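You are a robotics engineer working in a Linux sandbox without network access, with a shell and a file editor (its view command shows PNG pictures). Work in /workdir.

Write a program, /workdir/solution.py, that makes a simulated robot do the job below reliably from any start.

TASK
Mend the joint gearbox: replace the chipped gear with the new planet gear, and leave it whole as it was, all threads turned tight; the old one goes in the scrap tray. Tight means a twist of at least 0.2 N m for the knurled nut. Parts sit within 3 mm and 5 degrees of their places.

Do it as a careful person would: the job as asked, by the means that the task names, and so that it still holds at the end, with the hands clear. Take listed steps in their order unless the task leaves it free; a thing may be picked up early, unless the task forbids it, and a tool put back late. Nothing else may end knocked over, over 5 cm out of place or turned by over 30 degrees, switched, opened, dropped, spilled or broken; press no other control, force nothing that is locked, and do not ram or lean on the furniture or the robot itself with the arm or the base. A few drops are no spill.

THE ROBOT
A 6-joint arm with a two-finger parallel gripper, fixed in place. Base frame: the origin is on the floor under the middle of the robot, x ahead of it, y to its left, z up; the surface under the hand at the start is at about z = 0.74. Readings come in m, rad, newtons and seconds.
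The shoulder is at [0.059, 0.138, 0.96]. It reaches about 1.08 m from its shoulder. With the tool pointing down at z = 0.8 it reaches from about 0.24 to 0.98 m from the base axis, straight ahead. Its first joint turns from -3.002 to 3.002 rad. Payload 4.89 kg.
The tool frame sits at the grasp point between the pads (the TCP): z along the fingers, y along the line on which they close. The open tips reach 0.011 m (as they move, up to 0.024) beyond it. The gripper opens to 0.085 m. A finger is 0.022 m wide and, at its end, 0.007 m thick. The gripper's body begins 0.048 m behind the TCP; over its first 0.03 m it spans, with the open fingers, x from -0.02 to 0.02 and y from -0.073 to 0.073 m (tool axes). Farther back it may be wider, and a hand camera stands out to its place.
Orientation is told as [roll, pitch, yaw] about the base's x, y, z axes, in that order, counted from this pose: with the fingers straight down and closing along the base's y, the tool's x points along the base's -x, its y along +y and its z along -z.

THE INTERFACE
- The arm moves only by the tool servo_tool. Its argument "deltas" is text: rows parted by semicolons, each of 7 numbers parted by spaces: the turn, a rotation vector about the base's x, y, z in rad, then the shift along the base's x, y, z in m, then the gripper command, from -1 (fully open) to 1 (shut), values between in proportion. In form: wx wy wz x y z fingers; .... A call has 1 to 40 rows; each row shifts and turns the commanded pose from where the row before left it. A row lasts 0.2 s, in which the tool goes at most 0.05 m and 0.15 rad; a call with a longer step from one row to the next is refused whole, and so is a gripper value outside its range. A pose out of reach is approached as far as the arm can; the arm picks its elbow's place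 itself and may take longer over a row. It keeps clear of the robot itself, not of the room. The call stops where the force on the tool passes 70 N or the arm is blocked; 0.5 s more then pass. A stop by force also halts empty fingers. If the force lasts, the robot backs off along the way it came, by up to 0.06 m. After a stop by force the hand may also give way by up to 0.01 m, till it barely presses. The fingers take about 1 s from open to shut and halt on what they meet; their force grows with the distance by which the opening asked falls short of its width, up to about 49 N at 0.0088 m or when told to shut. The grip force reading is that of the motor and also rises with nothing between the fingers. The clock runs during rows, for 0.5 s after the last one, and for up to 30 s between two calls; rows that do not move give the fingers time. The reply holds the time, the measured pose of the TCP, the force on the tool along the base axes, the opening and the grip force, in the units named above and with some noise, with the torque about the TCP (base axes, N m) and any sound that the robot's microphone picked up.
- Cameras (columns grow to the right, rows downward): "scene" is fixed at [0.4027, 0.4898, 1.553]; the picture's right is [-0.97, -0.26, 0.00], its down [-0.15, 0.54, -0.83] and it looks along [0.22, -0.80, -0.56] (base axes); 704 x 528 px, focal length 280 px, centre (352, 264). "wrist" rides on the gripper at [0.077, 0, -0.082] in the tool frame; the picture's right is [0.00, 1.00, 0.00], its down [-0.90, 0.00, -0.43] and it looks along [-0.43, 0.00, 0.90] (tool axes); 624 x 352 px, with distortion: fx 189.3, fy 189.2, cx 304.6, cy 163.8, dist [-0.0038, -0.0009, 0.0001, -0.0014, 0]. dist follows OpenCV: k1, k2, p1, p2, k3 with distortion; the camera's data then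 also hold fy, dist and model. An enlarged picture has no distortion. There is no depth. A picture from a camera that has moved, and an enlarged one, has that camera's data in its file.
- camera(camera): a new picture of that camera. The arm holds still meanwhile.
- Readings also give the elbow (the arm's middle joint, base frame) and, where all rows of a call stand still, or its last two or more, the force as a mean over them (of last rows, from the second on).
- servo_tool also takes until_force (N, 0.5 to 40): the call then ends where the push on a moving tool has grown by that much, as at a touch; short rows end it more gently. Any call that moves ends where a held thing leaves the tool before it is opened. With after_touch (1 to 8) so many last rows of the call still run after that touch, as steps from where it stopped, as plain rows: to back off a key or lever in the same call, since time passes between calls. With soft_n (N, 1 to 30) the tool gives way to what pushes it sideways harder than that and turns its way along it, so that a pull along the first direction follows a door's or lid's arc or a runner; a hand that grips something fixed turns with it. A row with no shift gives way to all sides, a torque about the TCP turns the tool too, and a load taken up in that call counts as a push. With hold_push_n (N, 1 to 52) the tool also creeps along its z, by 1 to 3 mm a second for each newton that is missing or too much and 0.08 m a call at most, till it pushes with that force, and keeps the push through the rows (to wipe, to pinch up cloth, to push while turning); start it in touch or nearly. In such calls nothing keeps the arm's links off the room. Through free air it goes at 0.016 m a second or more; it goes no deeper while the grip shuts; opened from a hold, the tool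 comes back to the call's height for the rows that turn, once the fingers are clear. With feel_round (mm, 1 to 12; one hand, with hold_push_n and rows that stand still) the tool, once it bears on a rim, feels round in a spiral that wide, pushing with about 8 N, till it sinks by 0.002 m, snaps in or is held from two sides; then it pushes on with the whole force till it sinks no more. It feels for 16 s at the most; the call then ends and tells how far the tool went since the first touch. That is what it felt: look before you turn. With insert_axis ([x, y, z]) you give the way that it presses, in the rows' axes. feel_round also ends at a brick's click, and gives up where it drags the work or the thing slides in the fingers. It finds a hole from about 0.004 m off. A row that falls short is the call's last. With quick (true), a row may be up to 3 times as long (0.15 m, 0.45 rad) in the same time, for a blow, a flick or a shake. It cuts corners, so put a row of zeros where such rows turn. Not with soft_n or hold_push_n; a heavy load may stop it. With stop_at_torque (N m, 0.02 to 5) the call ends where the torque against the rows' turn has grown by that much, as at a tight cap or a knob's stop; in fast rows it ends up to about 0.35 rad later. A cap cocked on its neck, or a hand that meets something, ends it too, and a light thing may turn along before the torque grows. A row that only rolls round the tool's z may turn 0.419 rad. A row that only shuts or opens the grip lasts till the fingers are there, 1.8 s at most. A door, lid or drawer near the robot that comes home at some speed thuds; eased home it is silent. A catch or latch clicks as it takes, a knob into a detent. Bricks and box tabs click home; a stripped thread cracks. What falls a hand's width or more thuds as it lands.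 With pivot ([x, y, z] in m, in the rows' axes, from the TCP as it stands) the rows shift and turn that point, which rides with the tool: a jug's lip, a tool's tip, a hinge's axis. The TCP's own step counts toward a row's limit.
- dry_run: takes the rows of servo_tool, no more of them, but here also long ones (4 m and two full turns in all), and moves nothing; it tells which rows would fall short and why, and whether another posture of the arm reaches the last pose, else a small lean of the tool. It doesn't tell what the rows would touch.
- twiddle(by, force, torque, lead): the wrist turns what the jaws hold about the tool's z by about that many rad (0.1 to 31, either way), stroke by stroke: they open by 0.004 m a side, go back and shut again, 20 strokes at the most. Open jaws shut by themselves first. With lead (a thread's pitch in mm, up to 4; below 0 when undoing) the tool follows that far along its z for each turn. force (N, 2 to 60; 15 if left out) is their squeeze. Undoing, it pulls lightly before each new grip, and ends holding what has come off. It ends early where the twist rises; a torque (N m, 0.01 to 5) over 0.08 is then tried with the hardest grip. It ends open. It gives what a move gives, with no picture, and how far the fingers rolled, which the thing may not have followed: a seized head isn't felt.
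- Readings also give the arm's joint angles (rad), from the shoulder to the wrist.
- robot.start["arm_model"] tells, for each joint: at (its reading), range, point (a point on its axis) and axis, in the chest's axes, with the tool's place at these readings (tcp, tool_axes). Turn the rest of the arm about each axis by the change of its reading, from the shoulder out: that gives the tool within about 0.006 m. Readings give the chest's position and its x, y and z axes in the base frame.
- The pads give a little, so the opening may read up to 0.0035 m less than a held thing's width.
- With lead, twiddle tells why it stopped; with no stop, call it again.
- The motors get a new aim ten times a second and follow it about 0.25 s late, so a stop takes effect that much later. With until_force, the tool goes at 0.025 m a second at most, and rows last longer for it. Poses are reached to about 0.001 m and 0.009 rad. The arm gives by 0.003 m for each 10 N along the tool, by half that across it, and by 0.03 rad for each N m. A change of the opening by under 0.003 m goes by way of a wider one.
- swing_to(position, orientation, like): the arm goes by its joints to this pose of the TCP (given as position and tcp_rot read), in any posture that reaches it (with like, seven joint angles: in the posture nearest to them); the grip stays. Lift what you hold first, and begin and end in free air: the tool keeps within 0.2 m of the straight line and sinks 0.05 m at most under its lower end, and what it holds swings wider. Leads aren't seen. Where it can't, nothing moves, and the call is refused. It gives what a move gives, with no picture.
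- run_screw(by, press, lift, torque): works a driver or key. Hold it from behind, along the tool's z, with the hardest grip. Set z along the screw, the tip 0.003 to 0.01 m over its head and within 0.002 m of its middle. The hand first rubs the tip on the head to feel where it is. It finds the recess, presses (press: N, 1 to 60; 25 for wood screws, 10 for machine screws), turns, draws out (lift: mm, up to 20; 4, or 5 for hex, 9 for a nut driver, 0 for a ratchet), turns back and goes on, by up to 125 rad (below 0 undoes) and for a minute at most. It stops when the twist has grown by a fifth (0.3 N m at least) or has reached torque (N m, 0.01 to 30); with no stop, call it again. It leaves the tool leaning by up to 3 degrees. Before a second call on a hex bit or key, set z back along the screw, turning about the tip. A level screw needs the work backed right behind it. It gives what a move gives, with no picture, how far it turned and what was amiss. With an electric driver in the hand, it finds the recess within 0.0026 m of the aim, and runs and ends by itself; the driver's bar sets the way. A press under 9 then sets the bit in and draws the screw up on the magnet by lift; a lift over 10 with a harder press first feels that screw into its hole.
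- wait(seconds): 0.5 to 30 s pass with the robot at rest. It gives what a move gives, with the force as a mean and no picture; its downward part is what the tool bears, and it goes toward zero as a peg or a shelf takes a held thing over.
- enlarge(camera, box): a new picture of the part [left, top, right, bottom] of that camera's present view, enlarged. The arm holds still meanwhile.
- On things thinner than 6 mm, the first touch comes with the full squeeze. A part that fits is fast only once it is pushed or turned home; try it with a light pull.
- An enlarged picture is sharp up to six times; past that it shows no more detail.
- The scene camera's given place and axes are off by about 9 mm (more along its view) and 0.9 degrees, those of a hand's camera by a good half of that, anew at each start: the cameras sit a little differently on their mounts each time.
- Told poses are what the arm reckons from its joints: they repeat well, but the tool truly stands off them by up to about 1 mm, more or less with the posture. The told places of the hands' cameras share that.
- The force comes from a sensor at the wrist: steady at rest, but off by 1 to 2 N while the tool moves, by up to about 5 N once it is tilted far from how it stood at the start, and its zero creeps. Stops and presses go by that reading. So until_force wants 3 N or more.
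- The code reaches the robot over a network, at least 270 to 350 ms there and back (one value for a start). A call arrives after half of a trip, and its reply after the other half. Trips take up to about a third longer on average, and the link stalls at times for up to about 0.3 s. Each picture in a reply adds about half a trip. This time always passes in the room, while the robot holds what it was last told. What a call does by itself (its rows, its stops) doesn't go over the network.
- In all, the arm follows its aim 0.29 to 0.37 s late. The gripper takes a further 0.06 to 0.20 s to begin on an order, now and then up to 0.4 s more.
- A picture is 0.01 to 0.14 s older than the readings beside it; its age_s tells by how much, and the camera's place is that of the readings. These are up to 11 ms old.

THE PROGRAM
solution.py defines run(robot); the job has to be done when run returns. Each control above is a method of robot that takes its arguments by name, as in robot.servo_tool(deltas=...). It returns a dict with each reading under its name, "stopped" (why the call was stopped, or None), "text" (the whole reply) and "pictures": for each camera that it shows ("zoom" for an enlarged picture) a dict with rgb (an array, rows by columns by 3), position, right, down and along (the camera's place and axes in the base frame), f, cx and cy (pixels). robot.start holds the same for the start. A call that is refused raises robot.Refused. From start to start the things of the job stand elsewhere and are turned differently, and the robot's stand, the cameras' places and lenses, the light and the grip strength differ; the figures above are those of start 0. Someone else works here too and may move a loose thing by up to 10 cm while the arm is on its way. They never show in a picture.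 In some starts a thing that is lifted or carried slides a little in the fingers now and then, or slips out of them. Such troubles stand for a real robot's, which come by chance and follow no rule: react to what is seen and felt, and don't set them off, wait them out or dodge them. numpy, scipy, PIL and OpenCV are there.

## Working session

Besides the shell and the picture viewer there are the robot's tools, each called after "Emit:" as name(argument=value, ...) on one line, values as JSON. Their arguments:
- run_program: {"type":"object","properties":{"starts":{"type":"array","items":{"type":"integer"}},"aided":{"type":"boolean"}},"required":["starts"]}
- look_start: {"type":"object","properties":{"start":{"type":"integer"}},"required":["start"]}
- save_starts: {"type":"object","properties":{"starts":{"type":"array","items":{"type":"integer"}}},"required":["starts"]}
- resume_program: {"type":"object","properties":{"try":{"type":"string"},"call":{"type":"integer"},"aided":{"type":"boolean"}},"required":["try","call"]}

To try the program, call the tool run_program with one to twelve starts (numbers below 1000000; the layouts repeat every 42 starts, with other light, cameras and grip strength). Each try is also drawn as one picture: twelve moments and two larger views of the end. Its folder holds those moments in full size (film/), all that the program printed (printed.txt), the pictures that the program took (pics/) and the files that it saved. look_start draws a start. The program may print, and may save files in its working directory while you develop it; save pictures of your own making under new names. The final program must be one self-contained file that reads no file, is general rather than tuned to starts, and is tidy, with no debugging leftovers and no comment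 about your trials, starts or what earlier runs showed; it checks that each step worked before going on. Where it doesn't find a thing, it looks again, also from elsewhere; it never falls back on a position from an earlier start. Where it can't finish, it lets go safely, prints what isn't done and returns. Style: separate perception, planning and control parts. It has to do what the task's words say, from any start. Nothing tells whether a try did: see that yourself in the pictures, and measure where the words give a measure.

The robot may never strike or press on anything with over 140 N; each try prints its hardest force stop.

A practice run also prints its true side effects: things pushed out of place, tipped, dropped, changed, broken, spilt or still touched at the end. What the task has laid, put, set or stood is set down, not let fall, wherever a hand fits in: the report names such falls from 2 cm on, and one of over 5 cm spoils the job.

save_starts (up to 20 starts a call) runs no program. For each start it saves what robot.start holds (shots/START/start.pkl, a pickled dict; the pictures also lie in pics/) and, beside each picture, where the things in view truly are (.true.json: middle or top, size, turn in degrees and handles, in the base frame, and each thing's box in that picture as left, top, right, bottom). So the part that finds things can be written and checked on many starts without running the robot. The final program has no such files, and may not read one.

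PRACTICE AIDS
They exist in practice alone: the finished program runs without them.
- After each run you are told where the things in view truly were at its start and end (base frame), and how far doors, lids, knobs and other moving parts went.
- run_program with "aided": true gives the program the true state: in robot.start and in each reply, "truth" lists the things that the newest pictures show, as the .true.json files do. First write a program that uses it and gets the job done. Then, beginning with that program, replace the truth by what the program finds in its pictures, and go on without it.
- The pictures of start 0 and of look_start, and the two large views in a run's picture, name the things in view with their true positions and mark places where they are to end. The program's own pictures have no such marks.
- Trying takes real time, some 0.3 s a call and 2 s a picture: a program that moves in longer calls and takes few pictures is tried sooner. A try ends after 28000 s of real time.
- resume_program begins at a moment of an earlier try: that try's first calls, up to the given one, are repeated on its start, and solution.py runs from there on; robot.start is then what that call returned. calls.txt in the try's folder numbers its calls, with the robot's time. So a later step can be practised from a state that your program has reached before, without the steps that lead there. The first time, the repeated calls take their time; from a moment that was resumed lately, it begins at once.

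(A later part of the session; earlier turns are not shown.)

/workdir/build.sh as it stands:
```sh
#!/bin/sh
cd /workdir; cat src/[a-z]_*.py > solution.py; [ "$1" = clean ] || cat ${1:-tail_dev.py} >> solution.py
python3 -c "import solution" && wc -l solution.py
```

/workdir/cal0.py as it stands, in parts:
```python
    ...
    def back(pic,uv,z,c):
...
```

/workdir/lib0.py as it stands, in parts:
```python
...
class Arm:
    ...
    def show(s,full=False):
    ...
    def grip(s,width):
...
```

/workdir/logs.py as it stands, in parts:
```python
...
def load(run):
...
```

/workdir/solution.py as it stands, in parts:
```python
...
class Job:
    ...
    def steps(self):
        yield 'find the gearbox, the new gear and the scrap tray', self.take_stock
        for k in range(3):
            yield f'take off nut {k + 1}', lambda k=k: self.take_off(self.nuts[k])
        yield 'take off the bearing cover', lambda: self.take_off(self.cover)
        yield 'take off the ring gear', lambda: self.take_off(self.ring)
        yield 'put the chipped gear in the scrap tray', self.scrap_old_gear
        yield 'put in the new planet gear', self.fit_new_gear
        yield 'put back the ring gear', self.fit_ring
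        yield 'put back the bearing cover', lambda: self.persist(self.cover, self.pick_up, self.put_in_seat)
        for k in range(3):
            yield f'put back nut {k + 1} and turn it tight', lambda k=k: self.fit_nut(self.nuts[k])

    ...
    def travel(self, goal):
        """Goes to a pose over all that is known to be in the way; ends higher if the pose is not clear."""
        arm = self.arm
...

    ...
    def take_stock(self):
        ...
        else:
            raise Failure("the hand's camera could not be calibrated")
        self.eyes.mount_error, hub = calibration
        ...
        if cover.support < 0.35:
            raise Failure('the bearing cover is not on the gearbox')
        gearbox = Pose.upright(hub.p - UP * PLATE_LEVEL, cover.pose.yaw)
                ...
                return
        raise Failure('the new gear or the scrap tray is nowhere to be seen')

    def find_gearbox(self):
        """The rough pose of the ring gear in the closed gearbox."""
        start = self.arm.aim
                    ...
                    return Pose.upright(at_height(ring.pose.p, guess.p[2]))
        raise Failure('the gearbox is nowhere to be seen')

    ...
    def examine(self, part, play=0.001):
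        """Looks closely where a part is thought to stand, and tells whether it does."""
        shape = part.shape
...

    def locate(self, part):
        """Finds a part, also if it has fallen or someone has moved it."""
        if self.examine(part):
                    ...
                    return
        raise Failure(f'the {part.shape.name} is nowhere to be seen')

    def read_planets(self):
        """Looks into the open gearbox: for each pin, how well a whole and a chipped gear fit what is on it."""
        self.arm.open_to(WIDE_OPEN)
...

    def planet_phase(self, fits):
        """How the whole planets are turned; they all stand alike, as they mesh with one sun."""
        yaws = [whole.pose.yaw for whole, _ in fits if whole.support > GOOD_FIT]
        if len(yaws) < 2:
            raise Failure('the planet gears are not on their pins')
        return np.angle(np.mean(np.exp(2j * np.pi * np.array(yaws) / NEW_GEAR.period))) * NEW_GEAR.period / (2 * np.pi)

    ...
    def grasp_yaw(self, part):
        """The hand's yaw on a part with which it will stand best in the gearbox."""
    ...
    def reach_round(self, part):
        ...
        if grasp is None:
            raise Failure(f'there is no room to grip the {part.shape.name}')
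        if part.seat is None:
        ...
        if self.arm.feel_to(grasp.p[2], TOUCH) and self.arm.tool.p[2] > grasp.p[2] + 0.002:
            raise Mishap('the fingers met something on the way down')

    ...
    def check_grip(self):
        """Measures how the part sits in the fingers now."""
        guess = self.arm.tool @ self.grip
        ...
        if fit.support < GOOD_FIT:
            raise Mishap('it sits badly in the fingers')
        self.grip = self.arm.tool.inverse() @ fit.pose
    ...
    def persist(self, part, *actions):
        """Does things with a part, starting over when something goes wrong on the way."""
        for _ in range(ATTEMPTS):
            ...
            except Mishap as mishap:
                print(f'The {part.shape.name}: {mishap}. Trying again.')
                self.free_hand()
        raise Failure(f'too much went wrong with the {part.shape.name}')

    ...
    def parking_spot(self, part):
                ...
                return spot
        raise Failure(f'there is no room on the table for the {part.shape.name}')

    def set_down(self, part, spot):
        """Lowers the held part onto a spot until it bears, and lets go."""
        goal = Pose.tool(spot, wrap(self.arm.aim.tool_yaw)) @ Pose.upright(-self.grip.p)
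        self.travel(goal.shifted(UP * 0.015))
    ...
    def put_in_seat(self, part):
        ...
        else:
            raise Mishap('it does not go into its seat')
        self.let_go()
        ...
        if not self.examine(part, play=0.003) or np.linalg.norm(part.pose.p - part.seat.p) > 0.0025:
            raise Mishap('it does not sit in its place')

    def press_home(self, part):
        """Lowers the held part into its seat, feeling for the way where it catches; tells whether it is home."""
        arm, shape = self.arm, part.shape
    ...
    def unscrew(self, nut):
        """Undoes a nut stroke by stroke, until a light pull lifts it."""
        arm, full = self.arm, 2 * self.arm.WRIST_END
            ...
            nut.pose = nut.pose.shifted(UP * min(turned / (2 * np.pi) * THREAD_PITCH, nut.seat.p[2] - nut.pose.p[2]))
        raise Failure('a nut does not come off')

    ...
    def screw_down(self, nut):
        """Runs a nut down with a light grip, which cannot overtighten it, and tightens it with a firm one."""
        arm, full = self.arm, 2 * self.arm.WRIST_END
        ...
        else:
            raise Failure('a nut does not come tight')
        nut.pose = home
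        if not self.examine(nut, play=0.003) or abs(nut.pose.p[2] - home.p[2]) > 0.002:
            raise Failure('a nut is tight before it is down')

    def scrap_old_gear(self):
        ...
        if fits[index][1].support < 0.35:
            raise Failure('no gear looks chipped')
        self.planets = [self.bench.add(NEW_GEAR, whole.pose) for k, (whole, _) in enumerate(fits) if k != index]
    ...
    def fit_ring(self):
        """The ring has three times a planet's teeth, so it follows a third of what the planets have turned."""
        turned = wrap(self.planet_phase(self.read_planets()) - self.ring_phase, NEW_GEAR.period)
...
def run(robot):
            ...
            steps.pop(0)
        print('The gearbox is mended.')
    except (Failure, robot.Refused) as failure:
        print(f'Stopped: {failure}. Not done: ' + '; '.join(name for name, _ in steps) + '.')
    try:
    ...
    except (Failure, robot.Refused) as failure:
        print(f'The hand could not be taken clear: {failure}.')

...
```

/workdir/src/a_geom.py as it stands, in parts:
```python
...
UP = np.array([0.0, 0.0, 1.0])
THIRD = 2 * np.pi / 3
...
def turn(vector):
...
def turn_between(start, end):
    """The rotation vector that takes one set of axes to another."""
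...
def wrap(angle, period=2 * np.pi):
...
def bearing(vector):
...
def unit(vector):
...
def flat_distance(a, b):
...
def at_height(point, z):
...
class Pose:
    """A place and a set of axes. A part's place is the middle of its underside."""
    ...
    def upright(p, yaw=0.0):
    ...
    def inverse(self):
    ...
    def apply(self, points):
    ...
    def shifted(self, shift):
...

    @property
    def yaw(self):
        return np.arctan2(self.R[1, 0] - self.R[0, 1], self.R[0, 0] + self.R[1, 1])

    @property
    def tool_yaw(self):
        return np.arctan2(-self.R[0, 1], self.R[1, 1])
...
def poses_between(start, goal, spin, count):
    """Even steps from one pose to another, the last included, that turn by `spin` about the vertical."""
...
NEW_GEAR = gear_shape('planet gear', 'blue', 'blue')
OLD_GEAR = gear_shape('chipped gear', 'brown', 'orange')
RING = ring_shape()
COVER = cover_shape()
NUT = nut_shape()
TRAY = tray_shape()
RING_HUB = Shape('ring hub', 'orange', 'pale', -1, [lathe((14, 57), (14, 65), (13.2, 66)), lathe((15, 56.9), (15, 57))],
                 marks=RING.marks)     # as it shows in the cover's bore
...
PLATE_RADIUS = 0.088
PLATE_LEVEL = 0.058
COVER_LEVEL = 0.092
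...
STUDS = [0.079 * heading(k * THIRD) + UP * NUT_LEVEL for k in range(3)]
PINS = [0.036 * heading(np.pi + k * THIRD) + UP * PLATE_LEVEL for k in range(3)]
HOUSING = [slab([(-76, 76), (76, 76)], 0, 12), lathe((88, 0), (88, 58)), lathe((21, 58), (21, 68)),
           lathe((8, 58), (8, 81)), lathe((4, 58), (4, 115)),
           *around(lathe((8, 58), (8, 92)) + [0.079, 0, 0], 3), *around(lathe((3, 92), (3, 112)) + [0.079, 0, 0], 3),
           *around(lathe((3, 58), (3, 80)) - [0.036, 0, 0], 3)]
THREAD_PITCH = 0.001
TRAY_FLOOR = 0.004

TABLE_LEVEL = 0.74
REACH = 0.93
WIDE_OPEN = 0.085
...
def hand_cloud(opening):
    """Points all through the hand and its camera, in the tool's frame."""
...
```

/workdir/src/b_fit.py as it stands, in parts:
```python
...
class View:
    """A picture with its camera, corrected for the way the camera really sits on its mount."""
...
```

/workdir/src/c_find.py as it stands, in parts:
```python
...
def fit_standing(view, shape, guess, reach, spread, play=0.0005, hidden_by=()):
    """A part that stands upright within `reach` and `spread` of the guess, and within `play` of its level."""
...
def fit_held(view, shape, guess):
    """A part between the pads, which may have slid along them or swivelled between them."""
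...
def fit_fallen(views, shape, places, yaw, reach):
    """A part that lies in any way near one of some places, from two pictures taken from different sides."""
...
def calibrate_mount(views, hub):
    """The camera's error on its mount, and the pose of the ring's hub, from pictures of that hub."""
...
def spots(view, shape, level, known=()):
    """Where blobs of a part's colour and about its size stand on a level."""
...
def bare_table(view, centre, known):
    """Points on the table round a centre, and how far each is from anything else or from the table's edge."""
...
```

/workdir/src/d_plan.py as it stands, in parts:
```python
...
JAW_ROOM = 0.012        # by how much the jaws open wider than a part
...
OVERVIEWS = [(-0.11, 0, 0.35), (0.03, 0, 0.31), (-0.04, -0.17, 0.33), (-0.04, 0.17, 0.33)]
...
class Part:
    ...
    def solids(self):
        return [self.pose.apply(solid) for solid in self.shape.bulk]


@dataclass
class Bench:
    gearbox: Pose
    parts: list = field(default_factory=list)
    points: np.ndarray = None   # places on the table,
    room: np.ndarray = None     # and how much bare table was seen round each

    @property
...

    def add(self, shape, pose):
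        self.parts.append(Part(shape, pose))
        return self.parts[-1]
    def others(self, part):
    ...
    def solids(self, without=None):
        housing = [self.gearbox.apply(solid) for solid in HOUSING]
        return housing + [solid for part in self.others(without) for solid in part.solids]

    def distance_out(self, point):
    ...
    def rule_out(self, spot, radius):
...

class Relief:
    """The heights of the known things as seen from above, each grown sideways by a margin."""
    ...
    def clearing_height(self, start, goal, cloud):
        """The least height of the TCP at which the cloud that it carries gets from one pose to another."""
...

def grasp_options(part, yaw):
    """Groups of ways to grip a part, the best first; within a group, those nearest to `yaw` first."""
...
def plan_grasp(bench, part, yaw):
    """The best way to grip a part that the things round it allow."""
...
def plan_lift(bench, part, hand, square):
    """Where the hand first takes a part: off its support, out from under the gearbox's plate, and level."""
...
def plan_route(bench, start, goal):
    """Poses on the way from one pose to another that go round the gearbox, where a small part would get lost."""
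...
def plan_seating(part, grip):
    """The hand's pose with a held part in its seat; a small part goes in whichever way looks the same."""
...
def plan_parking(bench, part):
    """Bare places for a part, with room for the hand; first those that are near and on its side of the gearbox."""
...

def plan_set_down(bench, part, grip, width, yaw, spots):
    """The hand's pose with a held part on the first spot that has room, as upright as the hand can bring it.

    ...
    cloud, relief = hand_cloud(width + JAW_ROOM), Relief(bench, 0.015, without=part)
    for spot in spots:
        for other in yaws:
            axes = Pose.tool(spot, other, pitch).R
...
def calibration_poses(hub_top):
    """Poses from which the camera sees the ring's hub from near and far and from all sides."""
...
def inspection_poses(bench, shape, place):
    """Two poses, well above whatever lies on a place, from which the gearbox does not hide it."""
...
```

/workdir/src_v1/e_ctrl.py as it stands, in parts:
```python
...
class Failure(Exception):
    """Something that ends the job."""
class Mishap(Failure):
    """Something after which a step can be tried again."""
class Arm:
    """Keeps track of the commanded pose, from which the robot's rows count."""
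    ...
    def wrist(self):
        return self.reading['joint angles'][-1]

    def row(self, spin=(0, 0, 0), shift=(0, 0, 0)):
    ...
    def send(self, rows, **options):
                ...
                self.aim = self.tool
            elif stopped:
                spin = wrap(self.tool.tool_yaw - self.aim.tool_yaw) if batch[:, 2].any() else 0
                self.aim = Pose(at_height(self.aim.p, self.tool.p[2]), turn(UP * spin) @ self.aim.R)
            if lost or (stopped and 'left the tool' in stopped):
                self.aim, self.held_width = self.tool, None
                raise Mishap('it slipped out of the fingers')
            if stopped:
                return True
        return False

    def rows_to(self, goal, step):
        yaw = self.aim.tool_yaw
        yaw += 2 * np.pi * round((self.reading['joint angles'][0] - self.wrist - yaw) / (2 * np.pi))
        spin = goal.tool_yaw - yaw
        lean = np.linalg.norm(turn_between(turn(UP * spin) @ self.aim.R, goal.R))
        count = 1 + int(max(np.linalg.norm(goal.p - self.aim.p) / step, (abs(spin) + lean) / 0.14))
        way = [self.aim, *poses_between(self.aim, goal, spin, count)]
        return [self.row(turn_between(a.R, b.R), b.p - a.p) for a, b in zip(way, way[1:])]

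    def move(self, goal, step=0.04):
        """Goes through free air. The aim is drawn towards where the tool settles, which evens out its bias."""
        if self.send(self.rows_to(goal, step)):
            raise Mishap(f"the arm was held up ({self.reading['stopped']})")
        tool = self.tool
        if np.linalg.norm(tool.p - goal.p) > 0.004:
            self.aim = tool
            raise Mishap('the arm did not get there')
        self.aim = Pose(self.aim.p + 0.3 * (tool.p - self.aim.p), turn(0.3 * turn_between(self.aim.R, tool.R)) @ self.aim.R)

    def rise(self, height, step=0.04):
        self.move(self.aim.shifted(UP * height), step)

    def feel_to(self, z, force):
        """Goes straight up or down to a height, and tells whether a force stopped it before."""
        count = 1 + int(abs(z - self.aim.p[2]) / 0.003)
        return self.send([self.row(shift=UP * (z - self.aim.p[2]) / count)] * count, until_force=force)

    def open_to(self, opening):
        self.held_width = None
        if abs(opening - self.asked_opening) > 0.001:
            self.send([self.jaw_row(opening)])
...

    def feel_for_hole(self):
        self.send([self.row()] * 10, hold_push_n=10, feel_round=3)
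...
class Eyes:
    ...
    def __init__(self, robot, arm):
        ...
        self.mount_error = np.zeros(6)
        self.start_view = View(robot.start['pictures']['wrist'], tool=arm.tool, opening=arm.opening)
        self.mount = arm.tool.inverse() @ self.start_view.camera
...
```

```bash
cd /workdir && python3 - <<'EOF'
import re
p='src/e_ctrl.py'
s=open(p).read()
old=s[s.index("            elif stopped:\n                spin"):s.index("    def open_to(self, opening):")]
new='''            elif stopped:
                spin = wrap(self.tool.tool_yaw - self.aim.tool_yaw) if batch[:, 2].any() else 0
                way = unit(batch[-1, 3:6]) if batch[-1, 3:6].any() else UP
                self.aim = Pose(self.aim.p + way * (way @ (self.tool.p - self.aim.p)), turn(UP * spin) @ self.aim.R)
            if lost or (stopped and 'left the tool' in stopped):
                self.aim, self.held_width = self.tool, None
                raise Mishap('it slipped out of the fingers')
            if stopped:
                return True
        return False

    def rows_through(self, goals, step):
        yaw = self.aim.tool_yaw
        yaw += 2 * np.pi * round((self.reading['joint angles'][0] - self.wrist - yaw) / (2 * np.pi))
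        way = [self.aim]
        for goal in goals:
            spin, yaw = goal.tool_yaw - yaw, goal.tool_yaw
            lean = np.linalg.norm(turn_between(turn(UP * spin) @ way[-1].R, goal.R))
            count = 1 + int(max(np.linalg.norm(goal.p - way[-1].p) / step, (abs(spin) + lean) / 0.14))
            way += poses_between(way[-1], goal, spin, count)
        return [self.row(turn_between(a.R, b.R), b.p - a.p) for a, b in zip(way, way[1:])]

    def move(self, *goals, step=0.04):
        """Goes through free air. The aim is drawn towards where the tool settles, which evens out its bias."""
        if self.send(self.rows_through(goals, step)):
            raise Mishap(f"the arm was held up ({self.reading['stopped']})")
        aim, tool = self.aim, self.tool
        if np.linalg.norm(tool.p - goals[-1].p) > 0.004:
            self.aim = tool
            raise Mishap('the arm did not get there')
        self.aim = Pose(aim.p + 0.3 * (tool.p - aim.p), turn(0.3 * turn_between(aim.R, tool.R)) @ aim.R)

    def rise(self, height, step=0.04):
        self.move(self.aim.shifted(UP * height), step=step)

    def feel(self, shift, force):
        """Goes slowly along a line, and tells whether a force stopped it before the end."""
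        count = 1 + int(np.linalg.norm(shift) / 0.003)
        return self.send([self.row(shift=shift / count)] * count, until_force=force)

'''
s=s.replace(old,new)
s=s.replace('''    def feel_for_hole(self):''','''    def release(self, floor):
        """Lets go of whatever the fingers are shut on, but first lowers it until it bears."""
        if self.asked_opening == 0 and self.opening > 0.003:
            self.held_width = None
            self.feel(UP * (floor - self.aim.p[2]), 6)
            self.open_to(min(self.opening + JAW_ROOM, WIDE_OPEN))

    def feel_for_hole(self):''')
open(p,'w').write(s)
EOF
cat > src/f_job.py <<'EOF'


# ======================================================================================
# The job
# ======================================================================================

ATTEMPTS = 6
GOOD_FIT = 0.5
HOVER = 0.035           # over its grasp, the hand's camera has a part in full view
TOUCH = 8.0             # N
RUN_DOWN_TORQUE = 0.15  # N m
TIGHT_TORQUE = 0.28     # N m


class Job:
    def __init__(self, robot):
        self.robot = robot
        self.arm = Arm(robot)
        self.eyes = Eyes(robot, self.arm)
        self.bench = self.cover = self.ring = self.old_gear = self.new_gear = self.tray = None
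        self.nuts = []
        self.load = self.grip = None    # the part in the hand, and its pose in the tool's frame
        self.ring_phase = 0.0           # how the planets stood when the ring came off

    def steps(self):
        yield 'find the gearbox, the new gear and the scrap tray', self.take_stock
        for k in range(3):
            yield f'take off nut {k + 1}', lambda k=k: self.take_off(self.nuts[k])
        yield 'take off the bearing cover', lambda: self.take_off(self.cover)
        yield 'take off the ring gear', lambda: self.take_off(self.ring)
        yield 'put the chipped gear in the scrap tray', self.scrap_old_gear
        yield 'put in the new planet gear', self.fit_new_gear
        yield 'put back the ring gear', self.fit_ring
        yield 'put back the bearing cover', lambda: self.persist(self.cover, self.install)
        for k in range(3):
            yield (f'put back nut {k + 1} and turn it tight',
                   lambda k=k: self.persist(self.nuts[k], self.install, self.screw_down))

    def persist(self, part, *actions):
        """Does things with a part, starting over when something goes wrong on the way."""
        for attempt in range(ATTEMPTS):
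            try:
                if attempt:
                    self.free_hand()
                for action in actions:
                    action(part)
                return
            except Mishap as mishap:
                print(f'The {part.shape.name}: {mishap}.')
        raise Failure(f'too much went wrong with the {part.shape.name}')

    # ---- getting about

    def travel(self, goal):
        """Goes to a pose over all that is known to be in the way; ends higher if the pose is not clear."""
        arm, bench = self.arm, self.bench
        cloud = hand_cloud(arm.opening)
        if self.load:
            cloud = np.vstack([cloud, self.grip.apply(self.load.shape.cloud)])
        way = plan_route(bench, arm.aim, goal) if self.load and self.load.shape.waist else [goal]
        relief = Relief(bench, 0.006, without=self.load)
        height = max(relief.clearing_height(a, b, cloud) for a, b in zip([arm.aim, *way], way)) + 0.012
        if flat_distance(arm.aim.p, goal.p) > 0.04:
            height = max(height, bench.level + (0.03 if self.load else 0.072) - (cloud @ goal.R[2]).min())
        if arm.aim.p[2] < height - 0.002:
            arm.rise(height - arm.aim.p[2])
        arm.move(*[Pose(at_height(pose.p, max(height, goal.p[2])), pose.R) for pose in way])
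        end = max(relief.clearing_height(goal, goal, cloud) + 0.008, goal.p[2])
        if end < height - 0.005:
            arm.move(Pose(at_height(goal.p, end), goal.R))

    def overviews(self):
        """Pictures of the table from one stance after another; notes the bare places that they show."""
        bench = self.bench
        for count, stance in enumerate(OVERVIEWS):
            if not self.load:
                self.arm.open_to(WIDE_OPEN)
            self.travel(Pose.tool(bench.gearbox.p + stance))
            view = self.eyes.look()
            bench.points, room = bare_table(view, bench.gearbox.p, bench.solids(without=self.load))
            bench.room = np.maximum(bench.room, room) if count else room
            yield view

    # ---- finding things

    def take_stock(self):
        hub = self.calibrate_on(self.find_gearbox())
        guess = hub.shifted(UP * (COVER_LEVEL - PLATE_LEVEL))
        cover = fit_standing(self.eyes.look_at(COVER, guess), COVER, guess, 0.003, np.pi)
        if cover.support < 0.35:
            raise Failure('the bearing cover is not on the gearbox')
        gearbox = Pose.upright(hub.p - UP * PLATE_LEVEL, cover.pose.yaw)
        self.bench = Bench(gearbox)
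        self.ring = self.bench.add(RING, gearbox.shifted(UP * PLATE_LEVEL))
        self.cover = self.bench.add(COVER, gearbox.shifted(UP * COVER_LEVEL))
        self.nuts = [self.bench.add(NUT, gearbox @ Pose.upright(stud)) for stud in STUDS]
        self.new_gear, self.tray = (self.bench.add(shape, gearbox, adrift=True) for shape in (NEW_GEAR, TRAY))
        for view in self.overviews():
            for part in (self.new_gear, self.tray):
                self.keep_track(part, view)
            if not (self.new_gear.adrift or self.tray.adrift):
                return
        raise Failure('the new gear or the scrap tray is nowhere to be seen')

    def find_gearbox(self):
        """The rough pose of the ring gear in the closed gearbox."""
        start = self.arm.aim
        for yaw in (None, 0.6, -0.6, 0.0):
            if yaw is None:
                views = [self.eyes.start_view, View(self.robot.start['pictures']['scene'])]
            else:
                self.arm.move(Pose.tool(start.p, yaw))
                views = [self.eyes.look()]
            for spot in (gearbox_spot(view, TABLE_LEVEL) for view in views):
                if spot is None:
                    continue
                self.arm.move(Pose.tool(spot + [-0.04, 0, 0.31]))
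                spot = gearbox_spot(self.eyes.look(), TABLE_LEVEL)
                if spot is None:
                    continue
                guess = Pose.upright(spot + UP * PLATE_LEVEL)
                ring = fit_standing(self.eyes.look_at(RING, guess, 0.05), RING, guess, 0.035, 0, play=0.004)
                if ring.support > 0.3:
                    return Pose.upright(at_height(ring.pose.p, guess.p[2]))
        raise Failure('the gearbox is nowhere to be seen')

    def calibrate_on(self, hub):
        """Finds how the camera sits on its mount, and with that the exact pose of the ring's hub."""
        for _ in range(3):
            views = []
            for pose in calibration_poses(hub.p + UP * RING.height):
                self.arm.move(pose)
                views.append(self.eyes.look_at(RING_HUB, hub, 0.02))
            calibration = calibrate_mount(views, hub)
            if calibration:
                self.eyes.mount_error, hub = calibration
                return hub
        raise Failure("the hand's camera could not be calibrated")

    def likely_places(self, part, view):
        """Where a picture shows something like a part, on the table or on the gearbox; the nearest first."""
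        bench, shape = self.bench, part.shape
        alike = [solid for other in bench.others(part) if other.shape is shape for solid in other.solids]
        places = [place for place in spots(view, shape, bench.level, alike)
                  if PLATE_RADIUS < bench.distance_out(place) < 0.45 and np.hypot(*place[:2]) < REACH]
        places += [place for place in spots(view, shape, bench.level + PERCHES[1], alike)
                   if bench.distance_out(place) < PLATE_RADIUS]
        return sorted(places, key=lambda place: flat_distance(place, part.pose.p))

    def keep_track(self, part, view):
        """Notes where an overview shows a part standing on the table."""
        for place in self.likely_places(part, view)[:4]:
            if not part.adrift and flat_distance(place, part.pose.p) < 0.012:
                return
            if self.bench.distance_out(place) > PLATE_RADIUS:
                guess = Pose.upright(place, part.pose.yaw)
                fit = fit_standing(self.eyes.look_at(part.shape, guess, 0.03), part.shape, guess, 0.015, np.pi,
                                   hidden_by=self.bench.housing)
                if fit.support > GOOD_FIT:
                    part.pose, part.adrift = fit.pose, False
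                    return

    def examine(self, part, play=0.001):
        """Looks closely where a part is thought to stand, and tells whether it does."""
        shape = part.shape
        self.arm.open_to(shape.grip_width + JAW_ROOM)
        grasp = plan_grasp(self.bench, part, grasp_yaw(part))
        square = grasp and grasp.square
        self.travel(grasp.pose.shifted(UP * HOVER) if square else inspection_poses(self.bench, shape, part.pose.p)[0])
        fit = fit_standing(self.eyes.look_at(shape, part.pose, 0.012), shape, part.pose, 0.01, np.pi, play)
        if fit.support > GOOD_FIT:
            part.pose = fit.pose
        return fit.support > GOOD_FIT

    def inspect(self, part, place):
        """Looks at a place from two sides, and tells whether the part lies there in any way."""
        bench, shape = self.bench, part.shape
        levels = PERCHES if bench.distance_out(place) < PLATE_RADIUS else [0.0]
        places = [at_height(place, bench.level + level) for level in levels]
        views = []
        for pose in inspection_poses(bench, shape, places[-1]):
            self.travel(pose)
            views.append(self.eyes.look(np.vstack([places, places[-1] + UP * shape.height]), shape.radius + 0.025))
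        fit = fit_fallen(views, shape, places, part.pose.yaw, 0.018)
        if fit.support < GOOD_FIT + 0.05:
            return False
        part.pose, part.adrift = fit.pose, False
        if fit.pose.tilt < 0.06:
            part.pose = Pose.upright(fit.pose.p, fit.pose.yaw)
            self.examine(part)
        return True

    def locate(self, part):
        """Finds a part, also if it has fallen or someone has moved it."""
        if not part.adrift and self.examine(part):
            return
        part.adrift, tried = True, []
        self.arm.open_to(WIDE_OPEN)
        if self.bench.distance_out(part.pose.p) < PLATE_RADIUS and self.inspect(part, part.pose.p):
            return
        for view in self.overviews():
            places = [place for place in self.likely_places(part, view)
                      if all(flat_distance(place, other) > 0.008 for other in tried)][:3]
            if any(self.inspect(part, place) for place in places):
                return
            tried += places
        raise Failure(f'the {part.shape.name} is nowhere to be seen')

    def read_planets(self):
        """Looks into the open gearbox: for each pin, how well a whole and a chipped gear fit what is on it."""
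        self.arm.open_to(WIDE_OPEN)
        gearbox = self.bench.gearbox
        self.travel(Pose.tool(gearbox.p + [0.03, 0, 0.16]))
        view = self.eyes.look(gearbox.apply(PINS), 0.028)
        return [[fit_standing(view, shape, gearbox @ Pose.upright(pin), 0.003, np.pi) for shape in (NEW_GEAR, OLD_GEAR)]
                for pin in PINS]

    def planet_phase(self, fits):
        """How the whole planets are turned; they all stand alike, as they mesh with one sun."""
        yaws = [whole.pose.yaw for whole, _ in fits if whole.support > GOOD_FIT]
        if len(yaws) < 2:
            raise Failure('the planet gears are not on their pins')
        teeth = 2 * np.pi / NEW_GEAR.period
        return np.angle(np.mean(np.exp(1j * teeth * np.array(yaws)))) / teeth

    def find_tray(self):
        """Leaves the hand over the tray."""
        tray, overviews = self.tray, self.overviews()
        while True:
            self.travel(Pose.tool(tray.pose.p + [0.02, 0, 0.14]))
            fit = fit_standing(self.eyes.look_at(TRAY, tray.pose, 0.03), TRAY, tray.pose, 0.025, np.pi)
            if fit.support > GOOD_FIT:
                tray.pose = fit.pose
                return
            view = next(overviews, None)
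            if view is None:
                raise Failure('the scrap tray is nowhere to be seen')
            self.keep_track(tray, view)

    def tray_holds(self, part):
        self.arm.open_to(WIDE_OPEN)
        self.find_tray()
        places = spots(self.eyes.look(), part.shape, self.bench.level + TRAY_FLOOR)
        return any(np.all(np.abs(self.tray.pose.inverse().apply(place)[:2]) < TRAY_INSIDE) for place in places)

    # ---- taking things up and putting them down

    def reach_round(self, part):
        """Brings the open fingers round a part that has just been located."""
        arm = self.arm
        grasp = plan_grasp(self.bench, part, grasp_yaw(part))
        if grasp is None:
            raise Failure(f'there is no room to grip the {part.shape.name}')
        if part.seat is None:
            part.seat, part.seat_yaw = part.pose.shifted(UP * part.shape.thread), grasp.pose.tool_yaw
        arm.open_to(grasp.width + JAW_ROOM)
        self.travel(grasp.pose @ Pose.upright(-UP * 0.025))
        if arm.feel(grasp.pose.p - arm.aim.p, TOUCH) and np.linalg.norm(arm.tool.p - grasp.pose.p) > 0.0025:
            raise Mishap('the fingers met something on the way down')
        return grasp

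    def take_hold(self, part, width):
        self.arm.take_hold(width)
        self.load, self.grip = part, self.arm.tool.inverse() @ part.pose
        self.grip.p[1] = 0

    def let_go(self):
        part, pose = self.load, self.arm.tool @ self.grip
        part.pose, part.adrift = Pose.upright(pose.p, pose.yaw), pose.tilt > 0.2
        self.load = None
        self.arm.open_to(self.arm.opening + JAW_ROOM)

    def check_grip(self):
        """Measures how the part sits in the fingers now."""
        guess = self.arm.tool @ self.grip
        fit = fit_held(self.eyes.look_at(self.load.shape, guess, 0.008), self.load.shape, guess)
        if fit.support < GOOD_FIT:
            raise Mishap('it sits badly in the fingers')
        self.grip = self.arm.tool.inverse() @ fit.pose

    def pick_up(self, part):
        """Takes up a located part squarely; one that has toppled or lies awkwardly is first stood on the table."""
        for _ in range(5):
            grasp = self.reach_round(part)
            if part.shape.thread and part.seated:
                return self.unscrew(part)
            self.take_hold(part, grasp.width)
            self.arm.move(plan_lift(self.bench, part, self.arm.aim, grasp.square), step=0.004)
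            if grasp.square:
                return
            self.park(part)
            self.locate(part)
        raise Failure(f'the {part.shape.name} cannot be stood up')

    def set_down(self, goal):
        """Lowers the held part, and lets go if it bears at about that pose of the hand; tells whether it did."""
        arm = self.arm
        self.travel(goal.shifted(UP * 0.015))
        if not arm.feel(UP * (goal.p[2] - 0.01 - arm.aim.p[2]), TOUCH) or arm.tool.p[2] > goal.p[2] + 0.011:
            return False
        self.let_go()
        return True

    def park(self, part):
        """Stands the held part on a bare place of the table."""
        bench, overviews = self.bench, self.overviews()
        while True:
            goal = plan_set_down(bench, part, self.grip, self.arm.opening, self.arm.aim.tool_yaw, plan_parking(bench, part))
            if goal and self.set_down(goal):
                part.pose.p[2] = bench.level
                return
            if next(overviews, None) is None:
                raise Failure(f'there is no room on the table for the {part.shape.name}')
            if goal:
                bench.rule_out(goal.p, part.shape.radius)

    def free_hand(self):
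        """After a mishap: stands what is still held on the table, notes what is lost, and draws the hand back."""
        if self.load and self.arm.held_width:
            self.park(self.load)
        elif self.load:
            self.load.pose, self.load.adrift = self.arm.tool @ self.grip, True
            self.load = None
        self.arm.release(self.bench.level)
        self.arm.rise(0.03)

    def install(self, part):
        """Puts a part in its seat, unless it is there."""
        self.locate(part)
        if part.seated:
            return
        self.pick_up(part)
        self.put_in_seat(part)
        if not self.examine(part, play=0.003) or not part.seated:
            raise Mishap('it does not sit in its place')

    def put_in_seat(self, part):
        arm = self.arm
        self.travel(plan_seating(part, self.grip))
        height = arm.aim.p[2]
        for _ in range(3):
            self.check_grip()
            goal = plan_seating(part, self.grip)
            arm.move(Pose(at_height(goal.p, height), goal.R))
            if self.press_home(part):
                self.let_go()
                part.pose = part.seat
                return
            arm.rise(height - arm.aim.p[2], 0.005)
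        raise Mishap('it does not go into its seat')

    def press_home(self, part):
        """Lowers the held part into its seat, feeling for the way where it catches; tells whether it is home."""
        arm, shape = self.arm, part.shape

        def way_left():
            return (arm.tool @ self.grip).p[2] - part.seat.p[2]

        for attempt in range(4):
            if attempt and way_left() < shape.mesh_depth:
                arm.waggle(0.002 / shape.radius)
            elif attempt:
                arm.feel_for_hole()
            arm.feel(-UP * (way_left() + 0.004), 10)
            if way_left() > 0.002:
                self.check_grip()
            if way_left() < 0.002:
                return True
        return False

    # ---- the steps

    def take_off(self, part):
        for view in self.overviews():
            for loose in (self.new_gear, self.tray):
                self.keep_track(loose, view)
            if len(plan_parking(self.bench, part)):
                break
        self.persist(part, self.locate, self.pick_up, self.park)

    def unscrew(self, nut):
        """Undoes a nut stroke by stroke, until a light pull lifts it."""
        arm, full = self.arm, 2 * self.arm.WRIST_END
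        grip_level = arm.aim.p[2] - nut.pose.p[2]
        for count in range(14):
            if nut.pose.p[2] > nut.seat.p[2] - 0.0001:
                self.take_hold(nut, NUT.grip_width)
                if not arm.feel(UP * 0.008, 5):
                    arm.rise(0.012, 0.004)
                    arm.send(arm.roll_rows(arm.wrist - arm.reading['joint angles'][0]))
                    return
                self.load = None
            arm.wind_back(1, NUT.grip_width + 0.009, nut.pose.p[2] + grip_level)
            if count in (0, 9):
                turned = arm.stroke(0.4, 0.0, 1.5, step=0.05)[0] + arm.stroke(full - 0.4, 0.0, 1.5)[0]
            else:
                turned = arm.stroke(full, NUT.grip_width - 0.004, 1.5)[0]
            nut.pose = nut.pose.shifted(UP * min(turned / (2 * np.pi) * THREAD_PITCH, nut.seat.p[2] - nut.pose.p[2]))
        raise Failure('a nut does not come off')

    def screw_down(self, nut):
        """Runs a nut down with a light grip, which cannot overtighten it, and tightens it with a firm one."""
        self.reach_round(nut)
        arm, full = self.arm, 2 * self.arm.WRIST_END
        grip_level = arm.aim.p[2] - nut.pose.p[2]
        home = nut.seat.shifted(-UP * NUT.thread)
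        for count in range(14):
            arm.wind_back(-1, NUT.grip_width + 0.009, nut.pose.p[2] + grip_level)
            if count == 0:
                arm.send([arm.jaw_row(NUT.grip_width - 0.004), arm.row(shift=-UP * 0.001)])
            turned, stopped = arm.stroke(-full, NUT.grip_width - 0.004, RUN_DOWN_TORQUE)
            nut.pose = nut.pose.shifted(UP * max(turned / (2 * np.pi) * THREAD_PITCH, home.p[2] - nut.pose.p[2]))
            if (stopped or count >= 8) and arm.tighten(NUT.grip_width + 0.009, TIGHT_TORQUE):
                break
        else:
            raise Failure('a nut does not come tight')
        nut.pose = home
        if not self.examine(nut, play=0.003) or abs(nut.pose.p[2] - home.p[2]) > 0.002:
            raise Failure('a nut is tight before it is down')

    def scrap_old_gear(self):
        fits = self.read_planets()
        self.ring_phase = self.planet_phase(fits)
        index = int(np.argmax([chipped.support - whole.support for whole, chipped in fits]))
        if fits[index][1].support < 0.35:
            raise Failure('no gear looks chipped')
        for whole, _ in fits[:index] + fits[index + 1:]:
            self.bench.add(NEW_GEAR, whole.pose)
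        self.old_gear = self.bench.add(OLD_GEAR, fits[index][1].pose)
        self.old_gear.seat_yaw = wrap(bearing(self.bench.gearbox.p - self.old_gear.pose.p))
        self.persist(self.old_gear, self.put_in_tray)

    def put_in_tray(self, part):
        if part.adrift and self.tray_holds(part):
            return
        self.locate(part)
        self.pick_up(part)
        self.find_tray()
        if not self.set_down(Pose.tool(self.tray.pose.p + UP * TRAY_FLOOR) @ Pose.upright(-self.grip.p)):
            raise Mishap("it does not come to rest on the tray's floor")
        if not self.tray_holds(part):
            part.adrift = True
            raise Mishap('it is not in the tray')

    def fit_new_gear(self):
        gear = self.new_gear
        gear.seat = Pose.upright(self.old_gear.seat.p, self.planet_phase(self.read_planets()))
        gear.seat_yaw = self.old_gear.seat_yaw
        self.persist(gear, self.install)

    def fit_ring(self):
        """The ring has three times a planet's teeth, so it follows a third of what the planets have turned."""
        turned = wrap(self.planet_phase(self.read_planets()) - self.ring_phase, NEW_GEAR.period)
        self.ring.seat = self.ring.seat @ Pose.upright(np.zeros(3), np.clip(turned / 3, -0.04, 0.04))
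        self.persist(self.ring, self.install)

    def withdraw(self):
        """Lets go of what is still held, and takes the hand clear."""
        if self.bench is None:
            return
        try:
            self.free_hand()
        except Failure:
            self.load = None
            self.arm.release(self.bench.level)
        self.travel(Pose.tool(self.bench.gearbox.p + OVERVIEWS[0]))


def run(robot):
    job = Job(robot)
    steps = list(job.steps())
    try:
        while steps:
            steps[0][1]()
            steps.pop(0)
        print('The gearbox is mended.')
    except (Failure, robot.Refused) as failure:
        print(f'Stopped: {failure}. Not done: ' + '; '.join(name for name, _ in steps) + '.')
    try:
        job.withdraw()
    except (Failure, robot.Refused) as failure:
        print(f'The hand could not be taken clear: {failure}.')
EOF
python3 - <<'EOF'
p='/workdir/src/d_plan.py'
s=open(p).read()
s=s.replace('''        return [self.pose.apply(solid) for solid in self.shape.bulk]

''','''        return [self.pose.apply(solid) for solid in self.shape.bulk]

    @property
    def seated(self):
        """Whether it is in its seat; a nut may be anywhere on its thread."""
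        rise = self.pose.p[2] - self.seat.p[2]
        return (flat_distance(self.pose.p, self.seat.p) < 0.002 and self.pose.tilt < 0.06
                and -self.shape.thread - 0.003 < rise < 0.0025)

''',1)
s=s.replace('''    def add(self, shape, pose):
        self.parts.append(Part(shape, pose))''','''    @property
    def housing(self):
        return [self.gearbox.apply(solid) for solid in HOUSING]

    def add(self, shape, pose, adrift=False):
        self.parts.append(Part(shape, pose, adrift=adrift))''')
s=s.replace('''        housing = [self.gearbox.apply(solid) for solid in HOUSING]
        return housing + [solid''','''        return self.housing + [solid''')
s=s.replace('''def grasp_options(part, yaw):''','''def grasp_yaw(part):
    """The hand's yaw on a part with which it will stand best in the gearbox."""
    if part.seat is None or part.shape.period < THIRD:
        return part.seat_yaw
    return wrap(part.seat_yaw + part.pose.yaw - part.seat.yaw)


def grasp_options(part, yaw):''')
open(p,'w').write(s)
p='/workdir/src/a_geom.py'
s=open(p).read()
s=s.replace('''THREAD_PITCH = 0.001
TRAY_FLOOR = 0.004
''','''PERCHES = (PLATE_LEVEL, 0.078, 0.098)     # the levels at which something that falls on it may come to rest
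THREAD_PITCH = 0.001
TRAY_FLOOR = 0.004
TRAY_INSIDE = (0.055, 0.045)
''')
open(p,'w').write(s)
EOF
cat dev.py logs.py; ls runs; grep -h "left the tool" runs/011*/printed.txt | head
```

```text
import glob,pickle,sys,time
src=''.join(open(f).read() for f in sorted(glob.glob('/workdir/src/[a-z]_*.py')))
exec(compile(src,'all','exec'))
from logs import load,bgr
from mont import mont
np.set_printoptions(precision=2,suppress=True,linewidth=200)
c18=np.load('/workdir/c18.npy')[:6]
def view_of(l,c=c18):
    r=l['r']
    return View(l['pic'],c,Pose(np.array(r['position']),Rotation.from_euler('xyz',r['tcp_rot']).as_matrix()@TOOL_DOWN),r['opening'])
def overlay(v,shape,pose,hidden=(),s=1.5,im=None,hand=True):
    if im is None:
        im=cv2.resize(np.ascontiguousarray(v.rgb[:,:,::-1]).astype(np.uint8),None,fx=s,fy=s,interpolation=cv2.INTER_CUBIC)
        if hand:
            cs,_=cv2.findContours(cv2.resize(v.hand_mask,None,fx=s,fy=s),cv2.RETR_LIST,cv2.CHAIN_APPROX_NONE)
            cv2.drawContours(im,cs,-1,(255,0,255))
    if pose is not None:
        e=visible_edges(v,shape,pose,hidden)
        for p in v.project(pose.apply(e.points)): cv2.circle(im,tuple(np.round(((p+.5)*s-.5)*16).astype(int)),12,(0,255,0),-1,cv2.LINE_AA,4)
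    return im
def ps(p): return '%s yaw %.1f tilt %s'%(p.p*1000,np.degrees(p.yaw),np.degrees(p.R[:2,2]))
import glob,pickle,cv2,numpy as np
from mont import mont
def load(run):
    d=glob.glob(f'runs/{run:03d}_*')[0] if isinstance(run,int) else run
    return [pickle.load(open(f,'rb')) for f in sorted(glob.glob(d+'/log*.pkl'))]
def bgr(l): return np.ascontiguousarray(l['pic']['rgb'][:,:,::-1])
002_start1
003_start18
004_start18
005_start18
006_start18
007_start18
008_start18
009_start1
009_start12
010_start1
011_start0
011_start10
011_start11
011_start18
011_start2
011_start3
011_start4
011_start5
011_start6
011_start7
011_start8
011_start9
```

```bash
cd /workdir && python3 - <<'EOF'
p='src/e_ctrl.py'
s=open(p).read()
s=s.replace("if self.asked_opening == 0 and self.opening > 0.003:","if self.opening > self.asked_opening + 0.002:")
s=s.replace("if abs(opening - self.asked_opening) > 0.001:","if abs(opening - self.asked_opening) > 0.003:")
open(p,'w').write(s)
p='src/f_job.py'
s=open(p).read()
old=s[s.index("    def likely_places("):s.index("    def examine(")]
new='''    def keep_track(self, part, view):
        """Notes where an overview shows a part standing on the table."""
        for place in likely_places(self.bench, part, view)[:4]:
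            if not part.adrift and flat_distance(place, part.pose.p) < 0.012:
                return
            guess = Pose.upright(place, part.pose.yaw)
            fit = fit_standing(self.eyes.look_at(part.shape, guess, 0.03), part.shape, guess, 0.015, np.pi,
                               hidden_by=self.bench.housing)
            if fit.support > GOOD_FIT:
                part.pose, part.adrift = fit.pose, False
                return

'''
s=s.replace(old,new)
s=s.replace("for place in self.likely_places(part, view)\n","for place in likely_places(self.bench, part, view, on_gearbox=True)\n")
open(p,'w').write(s)
p='src/d_plan.py'
s=open(p).read()
s=s.replace('''class Relief:''','''def likely_places(bench, part, view, on_gearbox=False):
    """Where a picture shows something like a part that is not accounted for; nearest to its last place first."""
    alike = [solid for other in bench.others(part) if other.shape is part.shape for solid in other.solids]
    places = [place for place in spots(view, part.shape, bench.level, alike)
              if PLATE_RADIUS < bench.distance_out(place) < 0.5 and np.hypot(*place[:2]) < REACH]
    if on_gearbox:
        places += [place for place in spots(view, part.shape, bench.level + PERCHES[1], alike)
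                   if bench.distance_out(place) < PLATE_RADIUS]
    return sorted(places, key=lambda place: flat_distance(place, part.pose.p))


class Relief:''')
s=s.replace("def plan_set_down(bench, part, grip, width, yaw, spots):","def plan_set_down(bench, part, grip, width, yaw):")
s=s.replace("    for spot in spots:\n        for other in yaws:","    for spot in plan_parking(bench, part):\n        for other in yaws:")
s=s.replace("on the first spot that has room","on the best bare place")
open(p,'w').write(s)
p='src/f_job.py'
s=open(p).read()
s=s.replace("self.arm.aim.tool_yaw, plan_parking(bench, part))","self.arm.aim.tool_yaw)")
open(p,'w').write(s)
EOF
cat > tail_dev.py <<'EOF'


# ---- development logging
import pickle, sys, time
np.set_printoptions(precision=1, suppress=True, linewidth=200)
_STD=('time:','position:','tcp_rot:','contact_force:','torque:','opening:','grasp_force:','joint angles','elbow','chest','joints allow','mean force')
_S=dict(n=0,call=0,truth=None,job=None,faults=0,rng=None,hit={})
_FAULT=0.0
_MAXF=4
def _ps(p): return '%s y%.1f t%s'%(p.p*1000,np.degrees(p.yaw),np.degrees(p.R[:2,2]))+(' TILT%.0f'%np.degrees(p.tilt) if p.tilt>0.1 else '')
def _who():
    f=sys._getframe(2); n=[]
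    while f and len(n)<4:
        if f.f_code.co_name not in('send','move','<lambda>','run','_run','<listcomp>','<genexpr>','look_at','g','servo_tool'): n.append(f.f_code.co_name)
        f=f.f_back
    return '<'.join(n[:3])
class _Robot:
    def __init__(s,r):
        s.r=r; s.start=r.start; s.Refused=r.Refused
        _S['rng']=np.random.default_rng(int(np.asarray(r.start['pictures']['wrist']['rgb']).sum())%100003)
    def servo_tool(s,**k):
        job,rng=_S['job'],_S['rng']
        rows=k['deltas'].split(';')
        if _FAULT and job and job.load and job.arm.held_width and len(k)==1 and len(rows)>2 and _S['faults']<_MAXF and _who().startswith(('travel','rise','pick_up')) and _S['hit'].get(id(job.load),0)<1 and rng.random()<_FAULT*(0.5 if job.load.shape is NUT else 1.3):
            _S['faults']+=1; _S['hit'][id(job.load)]=1
            n=rng.integers(1,len(rows)); g=1-2*(job.arm.opening+0.012)/WIDE_OPEN
            print('FAULT: dropping',job.load.shape.name,'at row',n,'of',len(rows))
            s._servo(deltas=';'.join(rows[:n]+[' '.join(r.split()[:6]+['%.3f'%g]) for r in rows[n:n+2]]+['0 0 0 0 0 0 %.3f'%g]))
            r=dict(s._servo(deltas='0 0 0 0 0 0 1')); r['stopped']='it left the tool'
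            return r
        return s._servo(**k)
    def _servo(s,**k):
        _S['call']+=1
        r=s.r.servo_tool(**k)
        print('#%d'%_S['call'],'t%.0f'%r['time'],_who(),np.array(r['position'])*1000,np.degrees(r['tcp_rot']),'F',np.array(r['contact_force']),'Tz',r['torque'][2],'o%.1f/%.0f'%(r['opening']*1000,r['grasp_force']),'|'.join(l[:110] for l in r['text'].split('\n') if not l.startswith(_STD)),flush=True)
        return r
    def enlarge(s,**k):
        _S['call']+=1
        r=s.r.enlarge(**k); _S['truth']=r.get('truth'); return r
    def __getattr__(s,n): return getattr(s.r,n)
_look=Eyes.look
def _look2(self,*a,**k):
    v=_look(self,*a,**k); _S['n']+=1; v.n=_S['n']
    pickle.dump(dict(tag=_who(),pic=v.picture,r={k:x for k,x in self.arm.reading.items() if k not in('pictures','truth')},truth=_S['truth'],c=self.mount_error,call=_S['call'],bench=_S['job'].bench and (_S['job'].bench.gearbox.p,_S['job'].bench.gearbox.R)),open('log%03d.pkl'%_S['n'],'wb'))
    return v
Eyes.look=_look2
def _wrapfit(f):
    def g(view,shape,guess,*a,**k):
        t0=time.process_time()
        r=f(view,shape,guess,*a,**k); t=''
        c=[x for x in _S['truth'] or [] if x['name']==shape.name and 'centre' in x]
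        if c:
            x=min(c,key=lambda x:np.linalg.norm(np.array(x['centre'])-r.pose.p)); t='TRUE %s z%s y%s t%s'%(np.array(x['centre'][:2])*1000,x['foot_top_z'][0],x['yaw'],x['tilt'])
        many=isinstance(view,list)
        print('   L%d'%getattr(view[0] if many else view,'n',0),f.__name__,shape.name,_ps(r.pose),'S%.2f'%r.support,'d',(r.pose.p-(guess[0] if many else guess.p))*1000,t,'cpu%.0f'%(time.process_time()-t0) if many else '',flush=True)
        return r
    return g
fit_standing=_wrapfit(fit_standing); fit_held=_wrapfit(fit_held); fit_fallen=_wrapfit(fit_fallen)
_cal=calibrate_mount
def calibrate_mount(*a):
    r=_cal(*a); print('CAL',r and (r[0]*1000,r[1].p*1000)); return r
_lp=likely_places
def likely_places(b,p,v,**k):
    r=_lp(b,p,v,**k); print('   L%d places'%v.n,p.shape.name,[(x*1000).round().tolist() for x in r[:6]]); return r
_init=Job.__init__
def _init2(self,robot): _init(self,robot); _S['job']=self
Job.__init__=_init2
_run=run
def run(robot): _run(_Robot(robot))
EOF
./build.sh; python3 -m pyflakes solution.py 2>&1 | head
```

```text
1575 solution.py
python3.13: No module named pyflakes
```

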